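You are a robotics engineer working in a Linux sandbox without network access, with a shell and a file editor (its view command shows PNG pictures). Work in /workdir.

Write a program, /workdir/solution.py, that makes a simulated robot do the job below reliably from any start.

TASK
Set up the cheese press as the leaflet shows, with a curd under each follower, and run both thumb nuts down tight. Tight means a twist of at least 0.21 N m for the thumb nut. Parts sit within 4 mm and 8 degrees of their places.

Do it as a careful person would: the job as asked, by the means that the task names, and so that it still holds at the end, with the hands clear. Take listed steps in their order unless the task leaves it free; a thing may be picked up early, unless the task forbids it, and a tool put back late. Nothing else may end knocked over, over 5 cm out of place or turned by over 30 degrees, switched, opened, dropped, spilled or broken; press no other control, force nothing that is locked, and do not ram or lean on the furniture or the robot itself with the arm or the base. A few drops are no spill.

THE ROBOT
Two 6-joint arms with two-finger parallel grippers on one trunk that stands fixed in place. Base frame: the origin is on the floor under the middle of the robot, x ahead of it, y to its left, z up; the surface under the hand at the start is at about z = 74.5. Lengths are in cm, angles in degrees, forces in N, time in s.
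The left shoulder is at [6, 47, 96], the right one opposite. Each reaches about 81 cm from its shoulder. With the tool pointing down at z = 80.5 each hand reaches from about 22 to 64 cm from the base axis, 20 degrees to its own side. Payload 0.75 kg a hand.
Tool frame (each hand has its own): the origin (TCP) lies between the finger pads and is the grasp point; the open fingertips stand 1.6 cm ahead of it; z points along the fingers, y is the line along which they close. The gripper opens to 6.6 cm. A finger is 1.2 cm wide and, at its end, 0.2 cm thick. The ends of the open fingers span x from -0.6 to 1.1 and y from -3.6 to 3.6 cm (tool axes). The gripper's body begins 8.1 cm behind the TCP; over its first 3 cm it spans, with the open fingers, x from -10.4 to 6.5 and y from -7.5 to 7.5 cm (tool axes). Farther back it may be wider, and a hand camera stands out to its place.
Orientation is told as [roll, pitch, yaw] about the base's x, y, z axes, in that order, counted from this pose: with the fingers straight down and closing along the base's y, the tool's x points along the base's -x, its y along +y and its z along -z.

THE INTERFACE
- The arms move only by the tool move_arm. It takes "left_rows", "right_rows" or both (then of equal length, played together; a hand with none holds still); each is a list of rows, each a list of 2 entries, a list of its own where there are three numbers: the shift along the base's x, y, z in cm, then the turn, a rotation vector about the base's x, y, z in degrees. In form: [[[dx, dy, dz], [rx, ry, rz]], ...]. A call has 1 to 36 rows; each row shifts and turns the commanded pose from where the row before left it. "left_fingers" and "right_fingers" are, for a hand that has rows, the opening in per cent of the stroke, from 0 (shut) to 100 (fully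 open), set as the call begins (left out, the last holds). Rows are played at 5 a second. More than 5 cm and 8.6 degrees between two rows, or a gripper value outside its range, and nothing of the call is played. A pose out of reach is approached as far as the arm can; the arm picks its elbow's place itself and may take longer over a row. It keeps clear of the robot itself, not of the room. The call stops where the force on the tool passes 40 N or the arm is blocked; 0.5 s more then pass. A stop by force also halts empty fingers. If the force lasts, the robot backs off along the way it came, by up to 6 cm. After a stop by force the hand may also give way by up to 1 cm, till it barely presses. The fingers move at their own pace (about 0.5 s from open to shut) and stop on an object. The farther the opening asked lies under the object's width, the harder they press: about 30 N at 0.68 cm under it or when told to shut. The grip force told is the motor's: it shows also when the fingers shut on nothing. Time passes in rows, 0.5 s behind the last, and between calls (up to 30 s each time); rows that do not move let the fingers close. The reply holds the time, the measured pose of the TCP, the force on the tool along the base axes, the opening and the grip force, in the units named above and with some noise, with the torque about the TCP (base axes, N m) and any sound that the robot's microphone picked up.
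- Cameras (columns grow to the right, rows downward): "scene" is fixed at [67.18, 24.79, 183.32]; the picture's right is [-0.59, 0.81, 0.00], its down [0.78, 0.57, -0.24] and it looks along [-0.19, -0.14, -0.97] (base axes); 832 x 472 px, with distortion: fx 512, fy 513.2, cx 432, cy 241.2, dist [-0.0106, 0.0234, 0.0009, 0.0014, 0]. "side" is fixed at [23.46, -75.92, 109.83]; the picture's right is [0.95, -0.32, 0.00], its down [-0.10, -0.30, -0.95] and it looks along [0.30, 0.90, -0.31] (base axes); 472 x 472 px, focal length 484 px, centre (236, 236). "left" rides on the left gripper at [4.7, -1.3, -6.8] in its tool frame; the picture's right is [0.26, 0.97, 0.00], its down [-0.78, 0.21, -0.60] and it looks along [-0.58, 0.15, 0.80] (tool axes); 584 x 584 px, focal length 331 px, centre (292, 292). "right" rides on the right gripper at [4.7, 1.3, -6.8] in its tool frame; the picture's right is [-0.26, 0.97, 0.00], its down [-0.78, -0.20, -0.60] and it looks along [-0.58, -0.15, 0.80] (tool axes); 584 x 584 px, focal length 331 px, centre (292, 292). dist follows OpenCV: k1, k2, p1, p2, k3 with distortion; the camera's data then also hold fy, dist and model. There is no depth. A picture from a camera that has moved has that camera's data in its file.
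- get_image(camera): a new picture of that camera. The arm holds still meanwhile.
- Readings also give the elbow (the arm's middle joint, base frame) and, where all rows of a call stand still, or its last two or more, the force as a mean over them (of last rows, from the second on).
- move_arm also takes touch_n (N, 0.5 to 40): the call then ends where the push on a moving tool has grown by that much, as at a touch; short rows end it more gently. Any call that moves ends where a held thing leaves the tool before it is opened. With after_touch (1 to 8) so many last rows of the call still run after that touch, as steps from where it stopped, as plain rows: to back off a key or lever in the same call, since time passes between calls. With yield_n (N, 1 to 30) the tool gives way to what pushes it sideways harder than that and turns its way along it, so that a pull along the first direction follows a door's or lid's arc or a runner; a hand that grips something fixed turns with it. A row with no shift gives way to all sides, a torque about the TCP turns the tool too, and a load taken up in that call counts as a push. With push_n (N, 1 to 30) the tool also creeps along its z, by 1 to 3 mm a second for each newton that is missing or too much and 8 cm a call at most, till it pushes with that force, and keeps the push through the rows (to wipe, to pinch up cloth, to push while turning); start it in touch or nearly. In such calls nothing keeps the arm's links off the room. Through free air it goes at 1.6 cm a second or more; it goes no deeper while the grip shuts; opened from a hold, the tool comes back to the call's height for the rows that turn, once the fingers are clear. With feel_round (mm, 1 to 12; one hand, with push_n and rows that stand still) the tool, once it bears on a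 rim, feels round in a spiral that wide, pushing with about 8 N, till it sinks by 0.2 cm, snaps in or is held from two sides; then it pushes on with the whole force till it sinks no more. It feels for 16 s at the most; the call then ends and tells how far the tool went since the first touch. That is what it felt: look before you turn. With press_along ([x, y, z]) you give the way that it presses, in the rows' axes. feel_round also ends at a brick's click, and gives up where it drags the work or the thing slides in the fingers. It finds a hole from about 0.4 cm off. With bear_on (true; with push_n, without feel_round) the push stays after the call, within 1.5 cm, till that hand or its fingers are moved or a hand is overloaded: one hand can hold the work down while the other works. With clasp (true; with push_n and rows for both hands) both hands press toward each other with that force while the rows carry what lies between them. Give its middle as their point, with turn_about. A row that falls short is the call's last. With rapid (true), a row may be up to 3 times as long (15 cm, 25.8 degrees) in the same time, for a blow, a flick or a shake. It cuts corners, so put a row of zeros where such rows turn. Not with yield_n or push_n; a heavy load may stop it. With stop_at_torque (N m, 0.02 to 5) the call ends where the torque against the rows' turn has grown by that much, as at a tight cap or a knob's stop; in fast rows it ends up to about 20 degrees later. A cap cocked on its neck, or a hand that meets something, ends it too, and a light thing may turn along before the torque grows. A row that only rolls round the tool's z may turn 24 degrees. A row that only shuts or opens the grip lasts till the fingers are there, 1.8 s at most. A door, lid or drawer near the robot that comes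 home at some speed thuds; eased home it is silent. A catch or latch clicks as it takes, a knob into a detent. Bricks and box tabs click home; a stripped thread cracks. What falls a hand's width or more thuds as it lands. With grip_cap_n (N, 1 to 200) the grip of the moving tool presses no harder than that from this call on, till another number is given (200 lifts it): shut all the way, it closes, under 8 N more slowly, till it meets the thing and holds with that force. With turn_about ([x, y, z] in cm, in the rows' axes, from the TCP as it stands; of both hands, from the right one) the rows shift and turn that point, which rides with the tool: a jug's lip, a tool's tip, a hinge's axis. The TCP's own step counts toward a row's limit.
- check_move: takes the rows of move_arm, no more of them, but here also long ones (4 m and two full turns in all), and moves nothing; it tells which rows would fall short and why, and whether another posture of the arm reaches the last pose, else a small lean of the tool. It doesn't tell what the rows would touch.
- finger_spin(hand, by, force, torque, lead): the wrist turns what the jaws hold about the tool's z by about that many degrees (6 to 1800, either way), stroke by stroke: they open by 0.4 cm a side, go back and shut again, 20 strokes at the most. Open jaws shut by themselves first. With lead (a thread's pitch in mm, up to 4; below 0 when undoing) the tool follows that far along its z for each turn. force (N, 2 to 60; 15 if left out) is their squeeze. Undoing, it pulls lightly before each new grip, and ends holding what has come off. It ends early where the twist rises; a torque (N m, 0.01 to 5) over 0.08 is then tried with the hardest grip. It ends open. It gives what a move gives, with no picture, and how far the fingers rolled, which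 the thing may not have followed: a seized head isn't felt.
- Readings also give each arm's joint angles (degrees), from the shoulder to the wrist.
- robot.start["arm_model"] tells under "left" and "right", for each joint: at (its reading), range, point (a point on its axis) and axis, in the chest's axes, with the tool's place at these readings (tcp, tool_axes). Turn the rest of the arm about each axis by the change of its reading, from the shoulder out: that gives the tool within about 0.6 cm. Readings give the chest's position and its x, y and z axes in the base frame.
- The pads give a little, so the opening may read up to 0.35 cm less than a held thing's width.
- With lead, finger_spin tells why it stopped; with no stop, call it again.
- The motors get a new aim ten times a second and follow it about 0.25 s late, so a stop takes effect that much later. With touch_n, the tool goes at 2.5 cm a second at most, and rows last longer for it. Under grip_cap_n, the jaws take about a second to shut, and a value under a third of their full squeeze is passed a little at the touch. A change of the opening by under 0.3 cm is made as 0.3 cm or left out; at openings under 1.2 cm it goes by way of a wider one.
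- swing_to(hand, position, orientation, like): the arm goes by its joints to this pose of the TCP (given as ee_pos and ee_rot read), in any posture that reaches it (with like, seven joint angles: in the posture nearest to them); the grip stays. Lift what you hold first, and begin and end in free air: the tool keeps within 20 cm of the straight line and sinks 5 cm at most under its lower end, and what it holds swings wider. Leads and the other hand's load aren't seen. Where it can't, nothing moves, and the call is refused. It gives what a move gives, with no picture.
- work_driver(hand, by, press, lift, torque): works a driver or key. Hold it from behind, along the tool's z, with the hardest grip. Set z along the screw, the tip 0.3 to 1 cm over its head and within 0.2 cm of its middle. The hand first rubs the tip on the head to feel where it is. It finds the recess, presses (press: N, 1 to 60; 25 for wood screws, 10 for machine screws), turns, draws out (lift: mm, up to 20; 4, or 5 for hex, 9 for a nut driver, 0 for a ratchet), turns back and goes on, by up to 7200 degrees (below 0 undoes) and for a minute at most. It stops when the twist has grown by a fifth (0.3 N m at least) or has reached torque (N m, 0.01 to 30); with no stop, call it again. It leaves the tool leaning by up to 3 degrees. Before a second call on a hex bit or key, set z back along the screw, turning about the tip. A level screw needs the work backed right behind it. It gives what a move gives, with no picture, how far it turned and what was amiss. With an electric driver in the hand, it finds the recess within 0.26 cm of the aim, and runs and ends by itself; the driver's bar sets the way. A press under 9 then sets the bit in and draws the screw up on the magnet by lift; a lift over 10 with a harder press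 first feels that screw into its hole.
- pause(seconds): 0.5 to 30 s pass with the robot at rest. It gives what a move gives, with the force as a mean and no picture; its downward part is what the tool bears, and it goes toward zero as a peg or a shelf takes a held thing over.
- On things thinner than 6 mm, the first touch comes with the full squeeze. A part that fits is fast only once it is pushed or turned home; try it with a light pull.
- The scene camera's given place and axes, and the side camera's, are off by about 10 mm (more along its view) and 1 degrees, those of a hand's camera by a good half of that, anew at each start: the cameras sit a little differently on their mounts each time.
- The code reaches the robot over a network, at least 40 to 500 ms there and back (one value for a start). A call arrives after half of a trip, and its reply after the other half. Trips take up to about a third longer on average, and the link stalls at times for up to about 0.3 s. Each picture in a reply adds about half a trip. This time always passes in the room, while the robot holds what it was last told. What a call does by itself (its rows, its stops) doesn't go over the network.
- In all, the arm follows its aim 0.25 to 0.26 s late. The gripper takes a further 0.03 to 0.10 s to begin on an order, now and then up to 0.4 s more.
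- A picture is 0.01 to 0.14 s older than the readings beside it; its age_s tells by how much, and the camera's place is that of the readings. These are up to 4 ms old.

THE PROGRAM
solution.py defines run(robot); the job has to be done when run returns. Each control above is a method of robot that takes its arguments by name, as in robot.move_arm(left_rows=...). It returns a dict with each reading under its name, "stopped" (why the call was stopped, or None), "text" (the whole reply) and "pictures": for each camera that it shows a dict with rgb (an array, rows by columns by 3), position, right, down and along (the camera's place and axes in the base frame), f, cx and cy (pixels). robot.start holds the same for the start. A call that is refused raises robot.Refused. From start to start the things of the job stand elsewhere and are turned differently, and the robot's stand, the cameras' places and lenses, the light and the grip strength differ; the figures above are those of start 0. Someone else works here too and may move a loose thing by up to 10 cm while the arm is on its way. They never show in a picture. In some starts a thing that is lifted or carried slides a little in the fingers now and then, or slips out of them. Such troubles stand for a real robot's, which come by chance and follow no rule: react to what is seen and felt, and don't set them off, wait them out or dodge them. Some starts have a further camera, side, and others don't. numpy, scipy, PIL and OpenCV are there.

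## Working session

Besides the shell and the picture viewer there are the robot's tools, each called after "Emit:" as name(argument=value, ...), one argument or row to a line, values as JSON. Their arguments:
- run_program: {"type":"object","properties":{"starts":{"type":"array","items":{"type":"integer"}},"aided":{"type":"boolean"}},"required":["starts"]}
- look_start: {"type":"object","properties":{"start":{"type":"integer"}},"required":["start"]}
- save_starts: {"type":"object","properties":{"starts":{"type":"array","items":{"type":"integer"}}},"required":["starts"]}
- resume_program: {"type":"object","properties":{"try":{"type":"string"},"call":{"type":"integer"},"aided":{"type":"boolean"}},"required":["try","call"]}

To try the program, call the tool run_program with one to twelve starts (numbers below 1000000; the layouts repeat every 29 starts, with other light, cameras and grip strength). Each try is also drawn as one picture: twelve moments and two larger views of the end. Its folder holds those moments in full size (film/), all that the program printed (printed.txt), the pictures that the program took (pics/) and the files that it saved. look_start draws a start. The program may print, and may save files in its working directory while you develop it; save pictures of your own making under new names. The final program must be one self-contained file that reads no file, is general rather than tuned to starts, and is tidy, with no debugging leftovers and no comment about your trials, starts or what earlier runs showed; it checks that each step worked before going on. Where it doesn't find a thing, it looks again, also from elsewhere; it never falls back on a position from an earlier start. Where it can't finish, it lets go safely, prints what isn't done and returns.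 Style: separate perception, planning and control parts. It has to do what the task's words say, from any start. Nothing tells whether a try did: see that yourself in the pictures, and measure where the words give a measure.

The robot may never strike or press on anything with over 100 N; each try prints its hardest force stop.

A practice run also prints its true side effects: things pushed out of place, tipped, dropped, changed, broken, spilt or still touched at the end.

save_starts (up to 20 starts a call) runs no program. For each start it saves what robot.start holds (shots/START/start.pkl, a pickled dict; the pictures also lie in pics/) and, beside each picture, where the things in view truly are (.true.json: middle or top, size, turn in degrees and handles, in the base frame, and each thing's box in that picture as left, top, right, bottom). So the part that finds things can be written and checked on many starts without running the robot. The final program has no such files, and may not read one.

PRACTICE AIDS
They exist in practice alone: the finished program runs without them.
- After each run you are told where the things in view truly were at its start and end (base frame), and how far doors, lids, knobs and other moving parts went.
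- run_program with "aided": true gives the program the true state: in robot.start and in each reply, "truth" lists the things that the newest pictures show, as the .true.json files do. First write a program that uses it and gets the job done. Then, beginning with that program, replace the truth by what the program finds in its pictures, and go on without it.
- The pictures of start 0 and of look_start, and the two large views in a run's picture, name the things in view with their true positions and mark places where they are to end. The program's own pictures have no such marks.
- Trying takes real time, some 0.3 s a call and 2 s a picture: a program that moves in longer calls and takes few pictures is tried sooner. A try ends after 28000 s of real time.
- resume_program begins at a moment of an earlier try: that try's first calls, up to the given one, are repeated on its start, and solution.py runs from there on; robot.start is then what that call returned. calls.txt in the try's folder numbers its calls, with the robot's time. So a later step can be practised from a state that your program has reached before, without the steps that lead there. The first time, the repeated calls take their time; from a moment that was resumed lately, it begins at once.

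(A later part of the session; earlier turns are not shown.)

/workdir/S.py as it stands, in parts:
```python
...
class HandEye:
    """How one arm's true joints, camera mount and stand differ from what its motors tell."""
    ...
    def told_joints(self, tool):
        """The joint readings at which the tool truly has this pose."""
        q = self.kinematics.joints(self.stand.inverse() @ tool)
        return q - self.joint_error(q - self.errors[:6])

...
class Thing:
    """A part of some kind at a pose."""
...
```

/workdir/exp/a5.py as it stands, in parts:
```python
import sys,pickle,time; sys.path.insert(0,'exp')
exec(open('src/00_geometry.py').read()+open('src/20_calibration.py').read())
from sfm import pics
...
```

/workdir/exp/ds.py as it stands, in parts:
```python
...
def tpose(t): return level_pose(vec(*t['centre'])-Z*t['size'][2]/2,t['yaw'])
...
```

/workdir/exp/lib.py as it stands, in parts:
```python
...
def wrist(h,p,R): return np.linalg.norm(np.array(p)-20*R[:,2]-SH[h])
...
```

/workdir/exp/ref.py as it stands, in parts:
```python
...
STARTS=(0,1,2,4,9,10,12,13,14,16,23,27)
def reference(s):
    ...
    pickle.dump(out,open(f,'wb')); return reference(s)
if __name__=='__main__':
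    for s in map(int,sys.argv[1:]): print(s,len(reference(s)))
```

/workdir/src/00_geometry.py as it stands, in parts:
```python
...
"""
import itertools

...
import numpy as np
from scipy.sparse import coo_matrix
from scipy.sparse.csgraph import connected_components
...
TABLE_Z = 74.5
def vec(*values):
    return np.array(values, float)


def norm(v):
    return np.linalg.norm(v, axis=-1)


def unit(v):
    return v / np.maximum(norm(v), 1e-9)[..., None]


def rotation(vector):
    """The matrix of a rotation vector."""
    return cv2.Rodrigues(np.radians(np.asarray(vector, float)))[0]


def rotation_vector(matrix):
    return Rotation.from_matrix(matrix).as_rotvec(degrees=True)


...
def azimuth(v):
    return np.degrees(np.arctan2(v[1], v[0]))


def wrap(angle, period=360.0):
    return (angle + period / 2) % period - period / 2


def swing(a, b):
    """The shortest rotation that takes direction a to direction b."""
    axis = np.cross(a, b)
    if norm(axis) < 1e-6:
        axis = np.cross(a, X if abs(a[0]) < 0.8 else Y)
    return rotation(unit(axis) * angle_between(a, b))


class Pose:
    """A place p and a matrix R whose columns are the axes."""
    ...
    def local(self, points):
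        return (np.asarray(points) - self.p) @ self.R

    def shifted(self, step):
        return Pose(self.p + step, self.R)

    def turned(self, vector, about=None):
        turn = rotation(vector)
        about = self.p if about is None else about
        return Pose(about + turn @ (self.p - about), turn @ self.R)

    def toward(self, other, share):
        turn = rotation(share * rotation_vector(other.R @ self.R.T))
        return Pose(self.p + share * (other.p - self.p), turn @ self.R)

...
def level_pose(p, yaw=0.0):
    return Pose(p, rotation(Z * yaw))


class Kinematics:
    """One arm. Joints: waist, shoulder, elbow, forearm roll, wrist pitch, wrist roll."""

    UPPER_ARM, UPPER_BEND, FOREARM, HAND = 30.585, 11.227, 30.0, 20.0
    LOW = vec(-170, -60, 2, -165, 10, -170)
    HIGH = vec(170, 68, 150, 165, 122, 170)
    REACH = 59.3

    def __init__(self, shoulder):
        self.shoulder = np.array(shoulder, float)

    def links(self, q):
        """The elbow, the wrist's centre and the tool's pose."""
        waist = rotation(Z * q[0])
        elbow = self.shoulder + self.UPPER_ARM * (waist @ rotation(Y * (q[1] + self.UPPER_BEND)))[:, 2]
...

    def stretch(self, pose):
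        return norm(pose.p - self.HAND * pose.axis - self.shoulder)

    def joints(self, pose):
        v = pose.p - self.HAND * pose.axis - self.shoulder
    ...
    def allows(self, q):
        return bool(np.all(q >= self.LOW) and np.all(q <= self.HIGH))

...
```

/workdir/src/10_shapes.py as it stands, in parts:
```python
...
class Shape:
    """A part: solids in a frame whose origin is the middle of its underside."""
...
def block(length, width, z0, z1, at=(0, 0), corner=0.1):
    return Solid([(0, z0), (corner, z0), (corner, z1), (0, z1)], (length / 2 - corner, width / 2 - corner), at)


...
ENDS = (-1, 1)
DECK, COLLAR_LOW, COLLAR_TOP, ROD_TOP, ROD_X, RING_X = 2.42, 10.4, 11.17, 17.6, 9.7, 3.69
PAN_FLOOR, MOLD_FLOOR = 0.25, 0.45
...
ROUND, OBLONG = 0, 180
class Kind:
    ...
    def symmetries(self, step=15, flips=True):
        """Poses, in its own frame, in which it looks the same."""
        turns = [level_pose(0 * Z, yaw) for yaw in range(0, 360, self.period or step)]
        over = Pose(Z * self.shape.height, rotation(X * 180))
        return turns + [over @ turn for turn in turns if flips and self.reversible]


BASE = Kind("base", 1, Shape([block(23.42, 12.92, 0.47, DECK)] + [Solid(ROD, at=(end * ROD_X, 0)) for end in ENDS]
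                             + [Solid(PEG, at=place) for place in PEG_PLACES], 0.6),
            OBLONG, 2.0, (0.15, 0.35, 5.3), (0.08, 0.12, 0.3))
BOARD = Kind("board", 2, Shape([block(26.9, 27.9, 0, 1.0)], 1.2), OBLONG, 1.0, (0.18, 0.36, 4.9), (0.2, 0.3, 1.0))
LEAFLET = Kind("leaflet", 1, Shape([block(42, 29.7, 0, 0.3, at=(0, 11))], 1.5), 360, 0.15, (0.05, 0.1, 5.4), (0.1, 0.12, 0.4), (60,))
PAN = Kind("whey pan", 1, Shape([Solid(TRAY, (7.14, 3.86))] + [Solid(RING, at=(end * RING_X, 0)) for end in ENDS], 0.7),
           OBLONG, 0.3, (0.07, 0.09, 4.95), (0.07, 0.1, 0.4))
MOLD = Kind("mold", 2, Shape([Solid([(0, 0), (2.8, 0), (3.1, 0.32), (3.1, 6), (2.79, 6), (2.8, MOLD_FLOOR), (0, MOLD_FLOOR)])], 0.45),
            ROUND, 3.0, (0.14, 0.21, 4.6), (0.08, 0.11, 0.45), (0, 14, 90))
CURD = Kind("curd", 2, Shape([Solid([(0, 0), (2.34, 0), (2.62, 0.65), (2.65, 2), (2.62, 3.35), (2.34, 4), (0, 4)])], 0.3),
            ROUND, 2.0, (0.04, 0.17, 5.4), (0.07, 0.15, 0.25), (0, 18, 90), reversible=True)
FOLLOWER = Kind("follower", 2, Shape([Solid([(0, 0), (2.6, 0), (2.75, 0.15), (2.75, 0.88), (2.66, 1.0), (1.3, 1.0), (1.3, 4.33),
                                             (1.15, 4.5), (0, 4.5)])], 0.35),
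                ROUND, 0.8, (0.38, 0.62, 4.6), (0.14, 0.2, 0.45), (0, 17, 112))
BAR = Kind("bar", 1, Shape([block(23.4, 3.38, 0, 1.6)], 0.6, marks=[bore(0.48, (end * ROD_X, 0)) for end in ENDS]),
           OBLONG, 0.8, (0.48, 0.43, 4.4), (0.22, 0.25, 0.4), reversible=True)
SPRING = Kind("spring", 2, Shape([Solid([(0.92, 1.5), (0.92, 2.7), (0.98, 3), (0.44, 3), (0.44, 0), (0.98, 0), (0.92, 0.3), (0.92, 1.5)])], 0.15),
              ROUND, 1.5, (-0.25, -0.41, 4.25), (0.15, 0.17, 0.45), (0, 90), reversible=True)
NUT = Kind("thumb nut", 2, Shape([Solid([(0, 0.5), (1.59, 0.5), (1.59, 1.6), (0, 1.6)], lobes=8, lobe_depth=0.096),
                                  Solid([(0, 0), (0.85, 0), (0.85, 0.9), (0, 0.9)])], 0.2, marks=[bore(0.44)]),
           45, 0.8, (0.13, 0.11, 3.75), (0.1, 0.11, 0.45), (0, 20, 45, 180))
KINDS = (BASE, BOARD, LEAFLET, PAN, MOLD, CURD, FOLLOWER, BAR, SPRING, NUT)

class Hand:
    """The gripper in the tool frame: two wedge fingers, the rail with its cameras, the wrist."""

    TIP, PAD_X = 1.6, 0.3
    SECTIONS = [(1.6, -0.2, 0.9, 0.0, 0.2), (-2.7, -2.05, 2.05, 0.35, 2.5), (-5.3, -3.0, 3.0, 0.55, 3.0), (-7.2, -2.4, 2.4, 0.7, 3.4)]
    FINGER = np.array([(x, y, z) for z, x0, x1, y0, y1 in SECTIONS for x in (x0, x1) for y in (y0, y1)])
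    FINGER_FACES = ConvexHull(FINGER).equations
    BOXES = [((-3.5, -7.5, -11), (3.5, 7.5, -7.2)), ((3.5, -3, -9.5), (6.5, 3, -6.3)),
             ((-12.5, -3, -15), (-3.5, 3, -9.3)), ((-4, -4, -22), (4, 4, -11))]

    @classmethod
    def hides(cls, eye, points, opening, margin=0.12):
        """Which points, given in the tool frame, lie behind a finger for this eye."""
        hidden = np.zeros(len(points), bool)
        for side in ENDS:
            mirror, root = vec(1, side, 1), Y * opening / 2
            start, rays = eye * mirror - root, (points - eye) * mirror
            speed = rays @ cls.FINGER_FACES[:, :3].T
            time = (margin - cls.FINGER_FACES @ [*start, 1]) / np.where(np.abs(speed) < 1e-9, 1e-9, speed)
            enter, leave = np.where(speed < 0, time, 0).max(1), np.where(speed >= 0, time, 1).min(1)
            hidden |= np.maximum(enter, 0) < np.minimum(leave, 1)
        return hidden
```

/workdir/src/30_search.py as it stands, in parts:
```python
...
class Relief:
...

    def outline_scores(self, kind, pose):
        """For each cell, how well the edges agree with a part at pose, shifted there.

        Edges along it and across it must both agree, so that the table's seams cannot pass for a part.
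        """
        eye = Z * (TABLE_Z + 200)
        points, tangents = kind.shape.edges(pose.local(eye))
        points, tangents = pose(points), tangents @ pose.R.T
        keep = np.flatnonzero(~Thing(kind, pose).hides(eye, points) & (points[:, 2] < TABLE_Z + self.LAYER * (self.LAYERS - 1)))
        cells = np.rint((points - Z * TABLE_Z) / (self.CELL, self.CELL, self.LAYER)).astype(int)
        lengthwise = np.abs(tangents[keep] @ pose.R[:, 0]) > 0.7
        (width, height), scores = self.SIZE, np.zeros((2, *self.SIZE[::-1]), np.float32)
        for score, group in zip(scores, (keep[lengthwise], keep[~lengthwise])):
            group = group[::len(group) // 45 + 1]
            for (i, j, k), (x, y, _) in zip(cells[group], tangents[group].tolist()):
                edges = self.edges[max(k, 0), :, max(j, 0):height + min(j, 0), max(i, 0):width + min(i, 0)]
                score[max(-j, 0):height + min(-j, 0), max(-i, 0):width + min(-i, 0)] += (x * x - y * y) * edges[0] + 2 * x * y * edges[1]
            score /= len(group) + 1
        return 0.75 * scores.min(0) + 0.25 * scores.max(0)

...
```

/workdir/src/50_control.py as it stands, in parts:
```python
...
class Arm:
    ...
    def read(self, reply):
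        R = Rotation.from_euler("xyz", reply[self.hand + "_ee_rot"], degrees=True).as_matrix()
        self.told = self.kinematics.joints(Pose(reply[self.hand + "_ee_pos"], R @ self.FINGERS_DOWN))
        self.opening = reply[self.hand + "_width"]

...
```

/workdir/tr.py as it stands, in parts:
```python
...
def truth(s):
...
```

View /workdir/v/a.png

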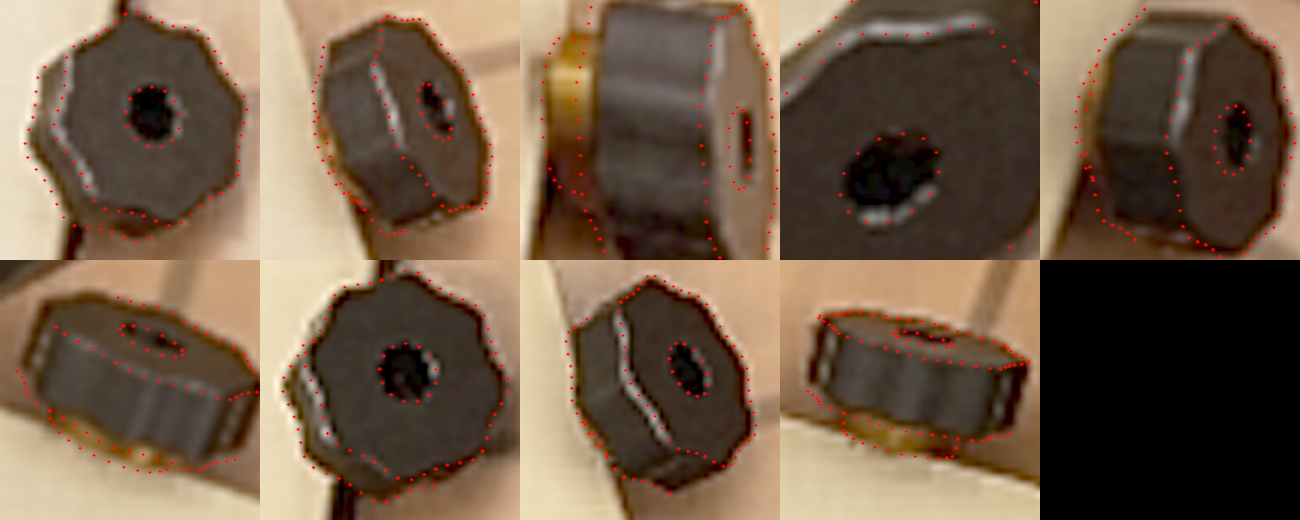

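```bash
cd /workdir; export OMP_NUM_THREADS=1; python - <<'E'
s=open('src/10_shapes.py').read()
s=s.replace("[(0, 0.5), (1.59, 0.5), (1.59, 1.6)","[(0, 0.56), (1.59, 0.56), (1.59, 1.6)").replace("(0.85, 0), (0.85, 0.9)","(0.8, 0), (0.8, 0.9)")
s=s.replace('''        return turns + [over @ turn for turn in turns if flips and self.reversible]
''','''        return turns + [over @ turn for turn in turns if flips and self.reversible]

    def nearest(self, pose, like):
        """Of the poses that look like pose, the one that is turned most like another."""
        pose = max((pose @ turn for turn in self.symmetries()), key=lambda same: np.trace(same.R @ like.R.T))
        return pose if self.period else Pose(pose.p, swing(like.axis, pose.axis) @ like.R)
''')
a=s.index('class Hand'); b=s.index('    @classmethod\n    def hides')
s=s[:a]+'''def box_points(low, high, spacing):
    grid = np.stack(np.meshgrid(*[np.linspace(a, b, int((b - a) / spacing) + 2) for a, b in zip(low, high)]), -1).reshape(-1, 3)
    return grid[np.any((grid == low) | (grid == high), axis=1)]


class Hand:
    """The gripper in the tool frame: two wedge fingers, the rail with its cameras, the wrist."""

    TIP, PAD_X, OPEN = 1.6, 0.3, 6.6
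    DOWN = np.diag([-1.0, 1, -1])
    SECTIONS = np.array([(-7.2, -2.4, 2.4, 0.7, 3.4), (-5.3, -3.0, 3.0, 0.55, 3.0), (-2.7, -2.05, 2.05, 0.35, 2.5), (TIP, -0.2, 0.9, 0, 0.2)])
    FINGER = np.array([point for z, x0, x1, y0, y1 in interp1d(SECTIONS[:, 0], SECTIONS, axis=0)(TIP - np.linspace(0, 2.96, 14) ** 2)
                       for point in box_points((x0, y0, z), (x1, y1, z), 0.9)[::2]])
    FINGER_FACES = ConvexHull([(x, y, z) for z, x0, x1, y0, y1 in SECTIONS for x in (x0, x1) for y in (y0, y1)]).equations
    BOXES = np.array([((-3.5, -7.5, -11), (3.5, 7.5, -7.2)), ((3.5, -3, -9.5), (6.5, 3, -6.3)),
                      ((-12.5, -3, -15), (-3.5, 3, -9.3)), ((-4, -4, -22), (4, 4, -11))])
    BODY = np.vstack([box_points(low, high, 1.3) for low, high in BOXES])
    SHAPE = Shape([block(*(high - low)[:2], low[2], high[2], (low + high)[:2] / 2) for low, high in BOXES] + [block(5, 11, -7.2, TIP)], 2)

    @classmethod
    def points(cls, opening):
        """Points all over the hand, and the room that each of them needs."""
        finger = cls.FINGER + Y * opening / 2
        points = np.vstack([finger, finger * (1, -1, 1), cls.BODY])
        return points, np.minimum(0.08 + 0.085 * (cls.TIP - points[:, 2]), 0.75)

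'''+s[b:]
open('src/10_shapes.py','w').write(s)
g=open('src/00_geometry.py').read()
g=g.replace('from scipy.sparse import coo','from scipy.interpolate import interp1d\nfrom scipy.sparse import coo')
g=g.replace("LOW = vec(-170, -60, 2, -165, 10, -170)","LOW = vec(-170, -60, 23, -160, 15, -168)").replace("HIGH = vec(170, 68, 150, 165, 122, 170)\n    REACH = 59.3","HIGH = vec(170, 68, 150, 160, 120, 168)")
g=g.replace('''    def toward(self''','''    def backed(self, distance):
        return self.shifted(-distance * self.axis)

    def toward(self''')
g=g.replace('''    def stretch(self, pose):
        return norm(pose.p - self.HAND * pose.axis - self.shoulder)

''','')
open('src/00_geometry.py','w').write(g)
s=open('src/30_search.py').read()
s=s.replace('''    def outline_scores(self''','''    def table(self):
        """The outline of the table's top, as far as its tone is seen."""
        tones, seen = cv2.blur(self.tones[0], (7, 7)), self.seen > 0.7
        usual = np.median(tones[seen & (tones[..., 0] > np.median(tones[seen][:, 0]))], axis=0)
        alike = cv2.morphologyEx(np.uint8(seen & (norm((tones - usual) / (0.17, 0.22, 0.6)) < 1)), cv2.MORPH_OPEN, np.ones((9, 9)))
        return ConvexHull(np.argwhere(alike)[:, ::-1] * self.CELL + self.CORNER[:2])

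    def outline_scores(self''')
open('src/30_search.py','w').write(s)
E
cat > src/40_planning.py <<'E'


# ======================================================================================
# PLANNING: room, grasps, routes and places
# ======================================================================================

class Setback(Exception):
    """A step has not worked; it may work when it is tried again."""


class Scene:
    """The table and the things that stand on it."""

    def __init__(self, table, things):
        self.table, self.things = table, things

    def of(self, kind):
        return [thing for thing in self.things if thing.kind is kind]

    def without(self, *things):
        return Scene(self.table, [thing for thing in self.things if thing not in things])

    def inset(self, points):
        """How far points lie inside the table's edge."""
        return -(points[..., :2] @ self.table.equations[:, :2].T + self.table.equations[:, 2]).max(-1)

    def clearance(self, points, reach=3.0, floor=TABLE_Z):
        """How far points are from the table and from all things, up to reach."""
        flat = points.reshape(-1, 3)
        room, low, high = np.minimum(flat[:, 2] - floor, reach), flat.min(0), flat.max(0)
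        for thing in self.things:
            skin = thing.pose(thing.shape.skin)
            first, last = skin.min(0) - reach, skin.max(0) + reach
            if np.all(first < high) and np.all(last > low):
                near = np.flatnonzero(flat[:, 2] < last[2])
                near = near[np.all((flat[near] > first) & (flat[near] < last), axis=1)]
                room[near] = np.minimum(room[near], thing.distance(flat[near]))
        return room.reshape(points.shape[:-1])

    def crowding(self, tools, opening):
        """A cost for how near the hand comes to anything at these poses; infinite if too near."""
        points, needs = Hand.points(opening)
        share = (self.clearance(np.array([tool(points) for tool in tools])) / needs).min()
        return np.inf if share < 1 else 0.8 * max(0, 2.4 - share) ** 2


def strain(eye, tool):
    """A cost for how awkward a pose is for an arm; infinite out of reach."""
    q = eye.told_joints(tool)
    if not eye.kinematics.allows(q):
        return np.inf
    excess = vec(55 - q[2], abs(q[3]) - 40, 35 - q[4], q[4] - 105, abs(q[5]) - 110, 180 - tool.tilt)
    return float(np.sum((np.maximum(excess, 0) / (18, 70, 14, 12, 60, 28)) ** 2))


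def cheapest(options, surcharge):
    """Of options (cost, value), the best once each value's surcharge has been added."""
    best = np.inf, None
    for cost, value in sorted(options, key=lambda option: option[0]):
        if cost >= best[0]:
            break
        best = min(best, (cost + surcharge(value), value), key=lambda option: option[0])
    return best


class Grip:
    """How the fingers take a kind of part.

    They close along its y at point, where it is width thick, with their tips depth beyond it and
    play to spare. The tool may be pitched about that line, or rolled about the part's x, in which
    case the part tips until it lies flat on the pads.
    """

    def __init__(self, point, depth, width, play, force, pitch, roll=0, step=15, headings=(0,), across=Hand.PAD_X):
        self.point, self.width, self.opening, self.force = vec(*point), width, min(width + play, Hand.OPEN), force
        self.pad = vec(across, 0, Hand.TIP - depth)
        angles = itertools.product(headings, range(-pitch, pitch + 1, step), range(-roll, roll + 1, step))
        self.grasps = [Grasp(self, *three) for three in angles]


class Grasp:
    """The tool's pose in a part's frame: as the fingers close, and once they hold it."""

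    def __init__(self, grip, heading, pitch, roll):
        R = rotation(Z * heading) @ Hand.DOWN @ rotation(Y * pitch)
        self.grip, self.pitch, self.cost = grip, pitch, (roll / 12) ** 2
        self.holding = Pose(grip.point - R @ grip.pad, R)
        self.closing = self.holding.turned(X * roll, grip.point)


GRIPS = {
    BASE: Grip((ROD_X, 0, 10.8), 0.9, 2.0, 1.8, 30, 75, headings=range(0, 360, 15)),
    PAN: Grip((0, 4.36, 0.95), 0.45, 0.2, 1.7, 30, 60, 30, 10, headings=(0, 180)),
    MOLD: Grip((0, 2.95, 5.1), 0.8, 0.3, 1.8, 20, 45, headings=(0, 180)),
    CURD: Grip((0, 0, 3.1), 0.6, 5.3, 1.3, 4, 40, step=10),
    FOLLOWER: Grip((0, 0, 3.2), 1.2, 2.6, 1.6, 30, 45),
    BAR: Grip((0, 0, 0.8), 0.55, 3.38, 1.4, 30, 50, 30, 10),
    SPRING: Grip((0, 0, 1.7), 0.6, 1.9, 1.3, 20, 60),
    NUT: Grip((0, 0, 1.1), 0.7, 3.0, 1.4, 30, 60, headings=(7.5, 22.5, 37.5), across=0),
}
LOOK_BACK, HOVER, RELEASE = 7.0, 3.0, 0.8


class Seat:
    """Where a part belongs: at an offset from its host.

    It meets the first edge entry above that place and is let go drop above it. The tool may be
    pitched by pitch at most.
    """

    def __init__(self, kind, host, offset, entry, drop=0.0, pitch=90):
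        self.kind, self.host, self.offset, self.entry, self.drop, self.pitch = kind, host, offset, entry, drop, pitch
        self.part = None

    @property
    def pose(self):
        return self.offset if self.host is None else level_pose(self.host.pose.p, self.host.pose.yaw) @ self.offset


def ways_to_take(scene, eye, thing, grasp):
    """Options (cost, turn) to take a thing with a grasp, and their surcharge."""
    def tools(turn):
        return [(thing.pose @ turn @ grasp.closing).backed(back) for back in (0, 0.7, 1.5, 3, 5, LOOK_BACK)]

    def surcharge(turn):
        way = tools(turn)
        lifted = way[0].shifted(2 * Z)
        if np.isinf(strain(eye, way[-1]) + strain(eye, lifted)):
            return np.inf
        return scene.without(thing).crowding(way + [lifted], grasp.grip.opening) + scene.crowding(way[-1:], Hand.OPEN)

    return [(strain(eye, thing.pose @ turn @ grasp.closing) + grasp.cost, turn) for turn in thing.kind.symmetries()], surcharge


def ways_to_put(scene, eye, seat, holding):
    """Options (cost, turn) to put a part into its seat, the tool being at holding, and their surcharge."""
    def surcharge(turn):
        last = (seat.pose @ turn @ holding).shifted(Z * seat.drop)
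        way = [last.shifted(Z * up) for up in np.linspace(0, seat.entry - seat.drop + HOVER, 6)]
        away = [last.backed(back) for back in (2, 4, LOOK_BACK)]
        if np.isinf(strain(eye, last) + strain(eye, way[-1]) + strain(eye, away[-1])):
            return np.inf
        return scene.crowding(way + away, GRIPS[seat.kind].width + RELEASE)

    at_entry = seat.pose.shifted(Z * seat.entry)
    return [(1.5 * strain(eye, at_entry @ turn @ holding), turn) for turn in seat.kind.symmetries(flips=False)], surcharge


class Carry:
    """A plan: the arm with this eye takes a thing with a grasp and puts it into a seat."""

    def __init__(self, cost, eye=None, thing=None, grasp=None, turn=None, seat=None):
        self.cost, self.eye, self.thing, self.grasp, self.turn, self.seat = cost, eye, thing, grasp, turn, seat


def plan_carry(scene, eyes, thing, seat):
    """The easiest way for one arm to bring a thing into a seat in one go."""
    rest, options, best = scene.without(thing), [], Carry(np.inf)
    for eye, grasp in itertools.product(eyes, GRIPS[thing.kind].grasps):
        if abs(grasp.pitch) <= seat.pitch and norm(thing.middle - eye.kinematics.shoulder) < 90:
            take = ways_to_take(scene, eye, thing, grasp)
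            least = min(cost for cost, _ in take[0])
            if least < np.inf:
                put = ways_to_put(rest, eye, seat, grasp.holding)
                options.append((least + min(cost for cost, _ in put[0]), eye, grasp, take, put))
    for least, eye, grasp, take, put in sorted(options, key=lambda option: option[0]):
        if least >= best.cost:
            break
        cost, turn = cheapest(*take)
        cost += cheapest(*put)[0] if turn else 0
        if cost < best.cost:
            best = Carry(cost, eye, thing, grasp, turn, seat)
    return best


def free_spots(scene, thing):
    """Level poses on the table or on a board where a thing would stand clear of all others."""
    places = np.array([(x, y, TABLE_Z) for x in range(24, 64, 2) for y in range(-50, 51, 2)], float)
    for board in scene.of(BOARD):
        places[board.distance(places + 0.5 * Z) < 0, 2] += BOARD.shape.height
    foot = thing.shape.skin[::len(thing.shape.skin) // 60 + 1] * (1, 1, 0)
    loose, boards = scene.without(thing, *scene.of(BOARD)), Scene(scene.table, scene.of(BOARD))
    for yaw in range(0, OBLONG, 30) if thing.kind.period == OBLONG else (0,):
        feet = places[:, None] + level_pose(0 * Z, yaw)(foot)
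        wider = places[:, None] + level_pose(0 * Z, yaw)(foot + unit(foot) * 1.2)
        even = np.ptp(np.sign(boards.clearance(wider * (1, 1, 0) + Z * (TABLE_Z + 0.5))), axis=1) == 0
        room = np.minimum(loose.clearance(feet + 1.2 * Z, 6, -np.inf).min(1), scene.inset(feet).min(1))
        for place, gap in zip(places[even & (room > 2.5)], room[even & (room > 2.5)]):
            yield level_pose(place, yaw), gap


def plan_relay(scene, eyes, thing, seat):
    """A carry to a free spot from which the thing can better be brought into its seat."""
    def distance(eye, place):
        return norm((place - eye.kinematics.shoulder)[:2])

    first, options = min(eyes, key=lambda eye: distance(eye, thing.middle)), []
    second = min(eyes, key=lambda eye: distance(eye, seat.pose.p) - 8 * (eye is first))
    for pose, gap in free_spots(scene, thing):
        near, far = distance(first, pose.p), distance(second, pose.p)
        across = abs(np.sin(np.radians(pose.yaw - azimuth(pose.p - first.kinematics.shoulder)))) * (thing.kind.period == OBLONG)
        cost = (max(0, near - 54) / 7) ** 2 + (max(0, far - 50) / 4) ** 2 + (max(0, 42 - min(near, far)) / 6) ** 2
        options.append((cost + 0.3 * (6 - gap) + 0.5 * across + 0.02 * norm(pose.p - thing.middle), pose))
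    best, tried = Carry(np.inf), []
    for _, pose in sorted(options, key=lambda option: option[0]):
        if len(tried) >= (3 if best.eye else 12):
            break
        if all(norm(pose.p - other.p) > 5 or abs(wrap(pose.yaw - other.yaw)) > 40 for other in tried):
            tried.append(pose)
            there, carry = Thing(thing.kind, pose), plan_carry(scene, [first], thing, Seat(thing.kind, None, pose, 0.5))
            if carry.eye:
                carry.cost += plan_carry(Scene(scene.table, scene.without(thing).things + [there]), eyes, there, seat).cost
                best = min(best, carry, key=lambda plan: plan.cost)
    return best


def plan_next_carry(scene, eyes, things, seat):
    """The next carry that brings one of the things into a seat, or nearer to it."""
    best = min((plan_carry(scene, eyes, thing, seat) for thing in things), key=lambda plan: plan.cost)
    if best.cost > 10:
        relay = min((plan_relay(scene, eyes, thing, seat) for thing in things), key=lambda plan: plan.cost)
        best = relay if relay.cost + 5 < best.cost else best
    if best.eye is None:
        raise Setback(f"no arm can bring a {seat.kind.name} to its place")
    return best


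def span(a, b):
    """How far the hand's farthest parts go between two tool poses, roughly."""
    return max(norm(a.p - b.p), norm(rotation_vector(a.R @ b.R.T)) / 2.2)


def plan_route(scene, eye, start, goal, opening, load=()):
    """Joint readings from start to goal between which the hand and its load pass everything.

    The room that is asked for grows with the distance from both ends, and so does the height.
    """
    points, needs = Hand.points(opening)
    points, needs = np.vstack([points, np.reshape(load, (-1, 3))]), np.r_[needs, np.full(len(load), 0.1)]

    def measure(tools):
        world = np.array([tool(points) for tool in tools])
        return (scene.clearance(world) - needs).min(1), world[..., 2].min(1) - TABLE_Z

    def detours(q):
        tool = eye.tool(q)
        inward = unit((eye.kinematics.shoulder - tool.p) * (1, 1, 0))
        for up, back in ((4, 0), (8, 0), (13, 0), (18, 0), (23, 0), (2, 7), (7, 9), (15, 13)):
            joints = (eye.told_joints(tool.shifted(up * Z + (back + more) * inward)) for more in range(0, 14, 2))
            yield from itertools.islice(filter(eye.kinematics.allows, joints), 1)

    ends = [eye.tool(start), eye.tool(goal)]
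    end_room, end_height = measure(ends)
    stations = [start, goal, *detours(start), *detours(goal)]
    tools = [eye.tool(q) for q in stations]

    @functools.cache
    def shortfall(a, b):
        count = int(span(tools[a], tools[b]) / 1.2) + 2
        way = [eye.tool(q) for q in np.linspace(stations[a], stations[b], count)]
        room, height = measure(way)
        gone = np.array([[tool.p - end.p for end in ends] for tool in way])
        return max((np.minimum((end_room - 0.2 + 0.15 * norm(gone)).min(1), 1.3) - room).max(),
                   0.3 * (np.minimum((end_height - 1.5 + 0.6 * norm(gone[..., :2])).min(1), 8) - height).max())

    ways = [(0, *vias, 1) for count in (0, 1, 2) for vias in itertools.permutations(range(2, len(stations)), count)]
    options = [(sum(span(tools[a], tools[b]) + 3 for a, b in zip(way, way[1:])), way) for way in ways]
    _, way = cheapest(options, lambda way: 150 * max(0, *map(shortfall, way, way[1:])))
    if max(map(shortfall, way, way[1:])) > 0.8:
        raise Setback("there is no free way for the arm")
    return [stations[i] for i in way]
E
cat > src/45_base.py <<'E'


def base_awkwardness(eyes, poses):
    """For poses of the base, how badly the arms reach its rods and the places of its molds."""
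    places = np.array([pose(np.outer((-ROD_X, ROD_X, -RING_X, RING_X, 0), X)) for pose in poses])
    reach = np.array([norm((places - eye.kinematics.shoulder)[..., :2]) for eye in eyes])
    nuts = reach[..., :2].min(0)
    cost = ((np.maximum(nuts - 49, 0) / 3) ** 2).sum(1) + 100 * (nuts.max(1) > 55.5)
    cost += ((np.maximum(reach[..., 2:] - 52, 0) / 5) ** 2).sum((0, 2))
    return cost + ((np.maximum(reach[..., :2] - 60, 0) / 8) ** 2).sum((0, 2))


def base_goals(scene, eyes, base):
    """Poses on the bare table at which the press can be worked on, the best first."""
    poses = [level_pose((x, y, base.pose.p[2]), base.pose.yaw + turn)
             for x in np.arange(27, 47, 1.0) for y in np.arange(-14, 15, 1.0) for turn in range(-90, 91, 10)]
    cost = base_awkwardness(eyes, poses)
    cost += [0.01 * abs(wrap(pose.yaw - base.pose.yaw)) + 0.02 * norm(pose.p - base.pose.p) for pose in poses]
    order = np.argsort(cost)[:4000]
    rim = BASE.shape.solids[0].rim(0.1, 0.6, 1.0)[0]
    rims = np.array([poses[i](rim) for i in order])
    rest = scene.without(base)
    room = rest.clearance(rims, 5, -np.inf).min(1)
    parts = rest.without(*scene.of(BOARD)).clearance(rims + Z, 5, -np.inf).min(1)
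    covers = [any(np.all(np.abs(poses[i].local(thing.middle))[:2] < (12, 7)) for thing in rest.things) for i in order]
    inset = scene.inset(rims).min(1)
    cost = cost[order] + 0.3 * (5 - parts) ** 2 + np.maximum(2.5 - np.minimum(room, inset), 0) ** 2
    cost[(room < 1.2) | (inset < 1.0) | covers] = np.inf
    return [poses[order[i]] for i in np.argsort(cost) if cost[i] < 100]


def base_way(start, goal, lift, count):
    """Poses of the base from start to goal, lift above them; it turns mostly on the second half."""
    shares = np.linspace(0, 1, count)
    shares = shares ** 2 * (3 - 2 * shares)
    return [Pose(start.toward(goal, share).p + Z * lift, start.toward(goal, share ** 1.5).R) for share in shares]


def plan_base_move(scene, eyes, base):
    """A goal for the base, how high to lift it, and for each arm the tool's pose in the base's frame."""
    rest, grip, tried = scene.without(base), GRIPS[BASE], []
    for goal in base_goals(scene, eyes, base):
        if len(tried) >= 25:
            break
        if any(norm(goal.p - other.p) < 2.5 and abs(wrap(goal.yaw - other.yaw)) < 15 for other in tried):
            continue
        tried.append(goal)
        underside = box_points((-11.7, -6.5, 0), (11.7, 6.5, 0.1), 0.8)
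        underside = np.vstack([underside, underside + 2.4 * Z])
        for lift in (2.5, 4, 5.5, 7, 8.5, 10):
            way = base_way(base.pose, goal, lift, 16)
            if rest.clearance(np.array([pose(underside) for pose in way])).min() > 1.4:
                break
        way = [base.pose, *way[::3], goal]
        plans = []
        for turns in itertools.permutations(BASE.symmetries()):
            cost, tools = two_hands(scene, eyes, base, way, [[turn @ grasp.holding for grasp in grip.grasps] for turn in turns])
            plans.append((cost, tools))
        cost, tools = min(plans, key=lambda plan: plan[0])
        if cost < 16 + len(tried):
            return goal, lift, tools
    raise Setback("the base cannot be brought within reach")


def two_hands(scene, eyes, base, way, choices):
    """The cheapest pair of holds with which both arms can follow the base along a way."""
    def costs(eye, hold):
        for pose in (way[0], way[-1], *way[1:-1]):
            yield strain(eye, pose @ hold)
        for pose in (way[0], way[-1]):
            yield strain(eye, (pose @ hold).backed(LOOK_BACK))

    def worst(eye, hold):
        finite = list(itertools.takewhile(np.isfinite, costs(eye, hold)))
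        return max(finite) if len(finite) == len(way) + 2 else np.inf

    def surcharge(pair):
        if min(Hand.SHAPE.distance(pair[0].local(pair[1].backed(back)(Hand.BODY))).min() for back in (-LOOK_BACK, 0, LOOK_BACK)) < 3:
            return np.inf
        ends = [(way[0] @ hold).backed(back) for hold in pair for back in (0, 2, 4, LOOK_BACK)]
        along = [pose @ hold for pose in way for hold in pair]
        return scene.crowding(ends, GRIPS[BASE].opening) + scene.without(base).crowding(along, GRIPS[BASE].opening)

    options = [sorted(((worst(eye, hold), hold) for hold in holds), key=lambda option: option[0])[:15] for eye, holds in zip(eyes, choices)]
    return cheapest([(a[0] + b[0], (a[1], b[1])) for a, b in itertools.product(*options)], surcharge)
E
sed -i 's/^import itertools/import functools\nimport itertools/' src/00_geometry.py; sed -i 's/FINGERS_DOWN = np.diag.*//; s/self.FINGERS_DOWN\|arm.FINGERS_DOWN/Hand.DOWN/g' src/50_control.py
cat > exp/pl.py <<'E'
from ref import *
def make(s):
    if s in STARTS and s!=12: T=[Thing(SH[n],p) for n,p,_,_ in reference(s)]
    else: T=[Thing(SH[t['name']],tpose(t) if 'board' not in t['name'] else level_pose([*t['centre'][:2],74.5],t['yaw'])) for t in truth(s) if t['name'] in SH]
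    B=[t for t in T if t.kind is BOARD]
    if len(B)<2: T.append(Thing(BOARD,B[0].pose.shifted(58.3*Y)))
    T.append(Thing(LEAFLET,Pose([B[0].pose.p[0]+18.7,min(b.pose.p[1] for b in B)+29.5,78.3],rotation(Z*-90)@rotation(X*60))))
    return Scene(ConvexHull([(22,-60),(22,62),(100,62),(100,-60)]),T)
eyes=[HandEye(Kinematics((6,y,96))) for y in (47,-47)]
def seats(sc,kind):
    base=sc.of(BASE)[0]; z=DECK+PAN_FLOOR; P=lambda x,z:Pose((x,0,z))
    return {PAN:[Seat(PAN,base,P(0,DECK),.92)],MOLD:[Seat(MOLD,base,P(e*RING_X,z),1.4) for e in ENDS],CURD:[Seat(CURD,base,P(e*RING_X,z+.45),5.55,3.5) for e in ENDS],FOLLOWER:[Seat(FOLLOWER,base,P(e*RING_X,z+4.45),1.55) for e in ENDS],BAR:[Seat(BAR,base,P(0,11.6),6)],SPRING:[Seat(SPRING,base,P(e*ROD_X,13.2),4.4) for e in ENDS],NUT:[Seat(NUT,base,P(e*ROD_X,17.4),.2,pitch=0) for e in ENDS]}[kind]
if __name__=='__main__':
  for s in map(int,sys.argv[1:]):
    sc=make(s); base=sc.of(BASE)[0]; t0=time.time()
    try: goal,lift,tools=plan_base_move(sc,eyes,base)
    except Setback as e: print(s,e); continue
    line='%d goal %s yaw %.0f turn %.0f lift %.1f awk %.1f tilts %s t%.0f |'%(s,goal.p[:2],wrap(goal.yaw,180),wrap(goal.yaw-base.pose.yaw),lift,base_awkwardness(eyes,[goal])[0],[round(180-t.tilt) for t in tools],time.time()-t0); base.pose=goal
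    for k in KINDS[3:]:
        loose=sc.of(k); line+=' '+k.name[:3]
        for seat in seats(sc,k):
            for _ in range(3):
                try: c=plan_next_carry(sc,eyes,loose,seat)
                except Setback as e: line+=' FAIL'; break
                line+=' %s%d%s(%.0f)'%('LR'[eyes.index(c.eye)],c.grasp.pitch,'' if c.seat is seat else '>',c.cost); c.thing.pose=c.seat.pose
                if c.seat is seat: loose.remove(c.thing); break
    print(line,'t%.0f'%(time.time()-t0),flush=True)
E
./build.sh exp/e7.py; (timeout 500 python exp/pl.py 0 1 2 3 4 5 & timeout 500 python exp/pl.py 6 7 8 9 10 11; wait)
```

```text
1423 solution.py
0 goal [30.  6.] yaw -89 turn -10 lift 4.0 awk 6.3 tilts [0, 30] t2 | whe L0(1) mol L0(0) L0(1) cur R0(0) R-20(1) fol R0(0) R-15(1) bar R-10(2) spr L-15(1) L0(0) thu R0(0) R-15>(2) L0(1) t4
6 goal [32.  0.] yaw -85 turn -70 lift 2.5 awk 2.4 tilts [15, 30] t1 | whe L-10(3) mol L0(1) L0(0) cur R-10(0) R0(0) fol R0(1) R0(0) bar R0(1) spr L0(0) L-30(3) thu R-15>(2) L0(1) R0(0) t5
7 goal [31.  0.] yaw 88 turn 50 lift 2.5 awk 1.9 tilts [45, 0] t1 | whe L10(3) mol L0(0) L0(1) cur R-10(0) R-10(0) fol R0(0) R0(0) bar R0(3) spr L-30(3) L0(0) thu R0(0) R30>(4) L0(0) t4
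1 goal [31.  3.] yaw -86 turn -10 lift 2.5 awk 3.1 tilts [0, 15] t2 | whe L-10(1) mol L15(0) L0(0) cur R-10(0) R-10(0) fol R-15(1) R0(0) bar R-10(1) spr L0(0) L-15(1) thu R-15>(3) L0(2) R0(3) t6
8 goal [31.  3.] yaw 86 turn 90 lift 2.5 awk 3.3 tilts [30, 30] t1 | whe L-10(1) mol L0(1) L-15(1) cur R-10(0) R-10(0) fol R-15(1) R0(0) bar R-10(1) spr L0(0) L-15(1) thu R15>(2) L0(1) R0(0) t5
2 goal [31.  1.] yaw 88 turn 80 lift 2.5 awk 2.0 tilts [45, 15] t1 | whe L0(1) mol L15(0) L0(0) cur R-10(0) R-20(2) fol R-15(1) R0(0) bar R0(1) spr L0(0) L-15(2) thu R30>(3) L0(0) R0(3) t4
3 goal [31.  5.] yaw -88 turn 20 lift 2.5 awk 5.4 tilts [15, 30] t1 | whe L0(1) mol L0(0) L0(1) cur R0(0) R-20(1) fol R0(0) R-15(1) bar R-10(2) spr L-15(1) L0(0) thu R0(0) R-15>(2) L0(1) t4
9 goal [31.  2.] yaw -88 turn 90 lift 2.5 awk 2.5 tilts [30, 30] t1 | whe L-20>(2) L0(1) mol L0(0) L0(1) cur R-10(0) R-30(3) fol R0(0) R-15(1) bar R-10(3) spr L-15(1) L15(1) thu R0(0) R30>(3) L0(0) t5
10 goal [31.  5.] yaw -84 turn 70 lift 2.5 awk 5.4 tilts [30, 45] t1 | whe L-10(1) mol L15(0) L0(0) cur R-10(1) R-20(2) fol R-15(1) R0(0) bar FAIL spr L0(0) L-15(1) thu FAIL R0(0) t7
11 goal [32.  3.] yaw -85 turn -30 lift 2.5 awk 3.7 tilts [0, 15] t2 | whe L0(1) mol L0(0) L0(1) cur R0(0) R-10(0) fol R0(0) R-15(1) bar R-10(1) spr L-15(1) L0(0) thu R0(0) R30>(3) L0(0) t4
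4 goal [31.  6.] yaw 90 turn -70 lift 2.5 awk 7.1 tilts [0, 45] t1 | whe L10(2) mol L0(1) L0(0) cur R-20(1) R-10(1) fol R-15(1) R0(0) bar FAIL spr L0(0) FAIL thu R15>(2) L0(1) R0(0) t15
5 goal [31.  2.] yaw 87 turn 0 lift 2.5 awk 2.5 tilts [0, 15] t2 | whe L-10(1) mol L0(0) L0(1) cur R-10(0) R-10(0) fol R0(0) R-15(1) bar R-10(1) spr L-15(1) L-15(1) thu R0(0) R30>(4) L0(1) t5
```

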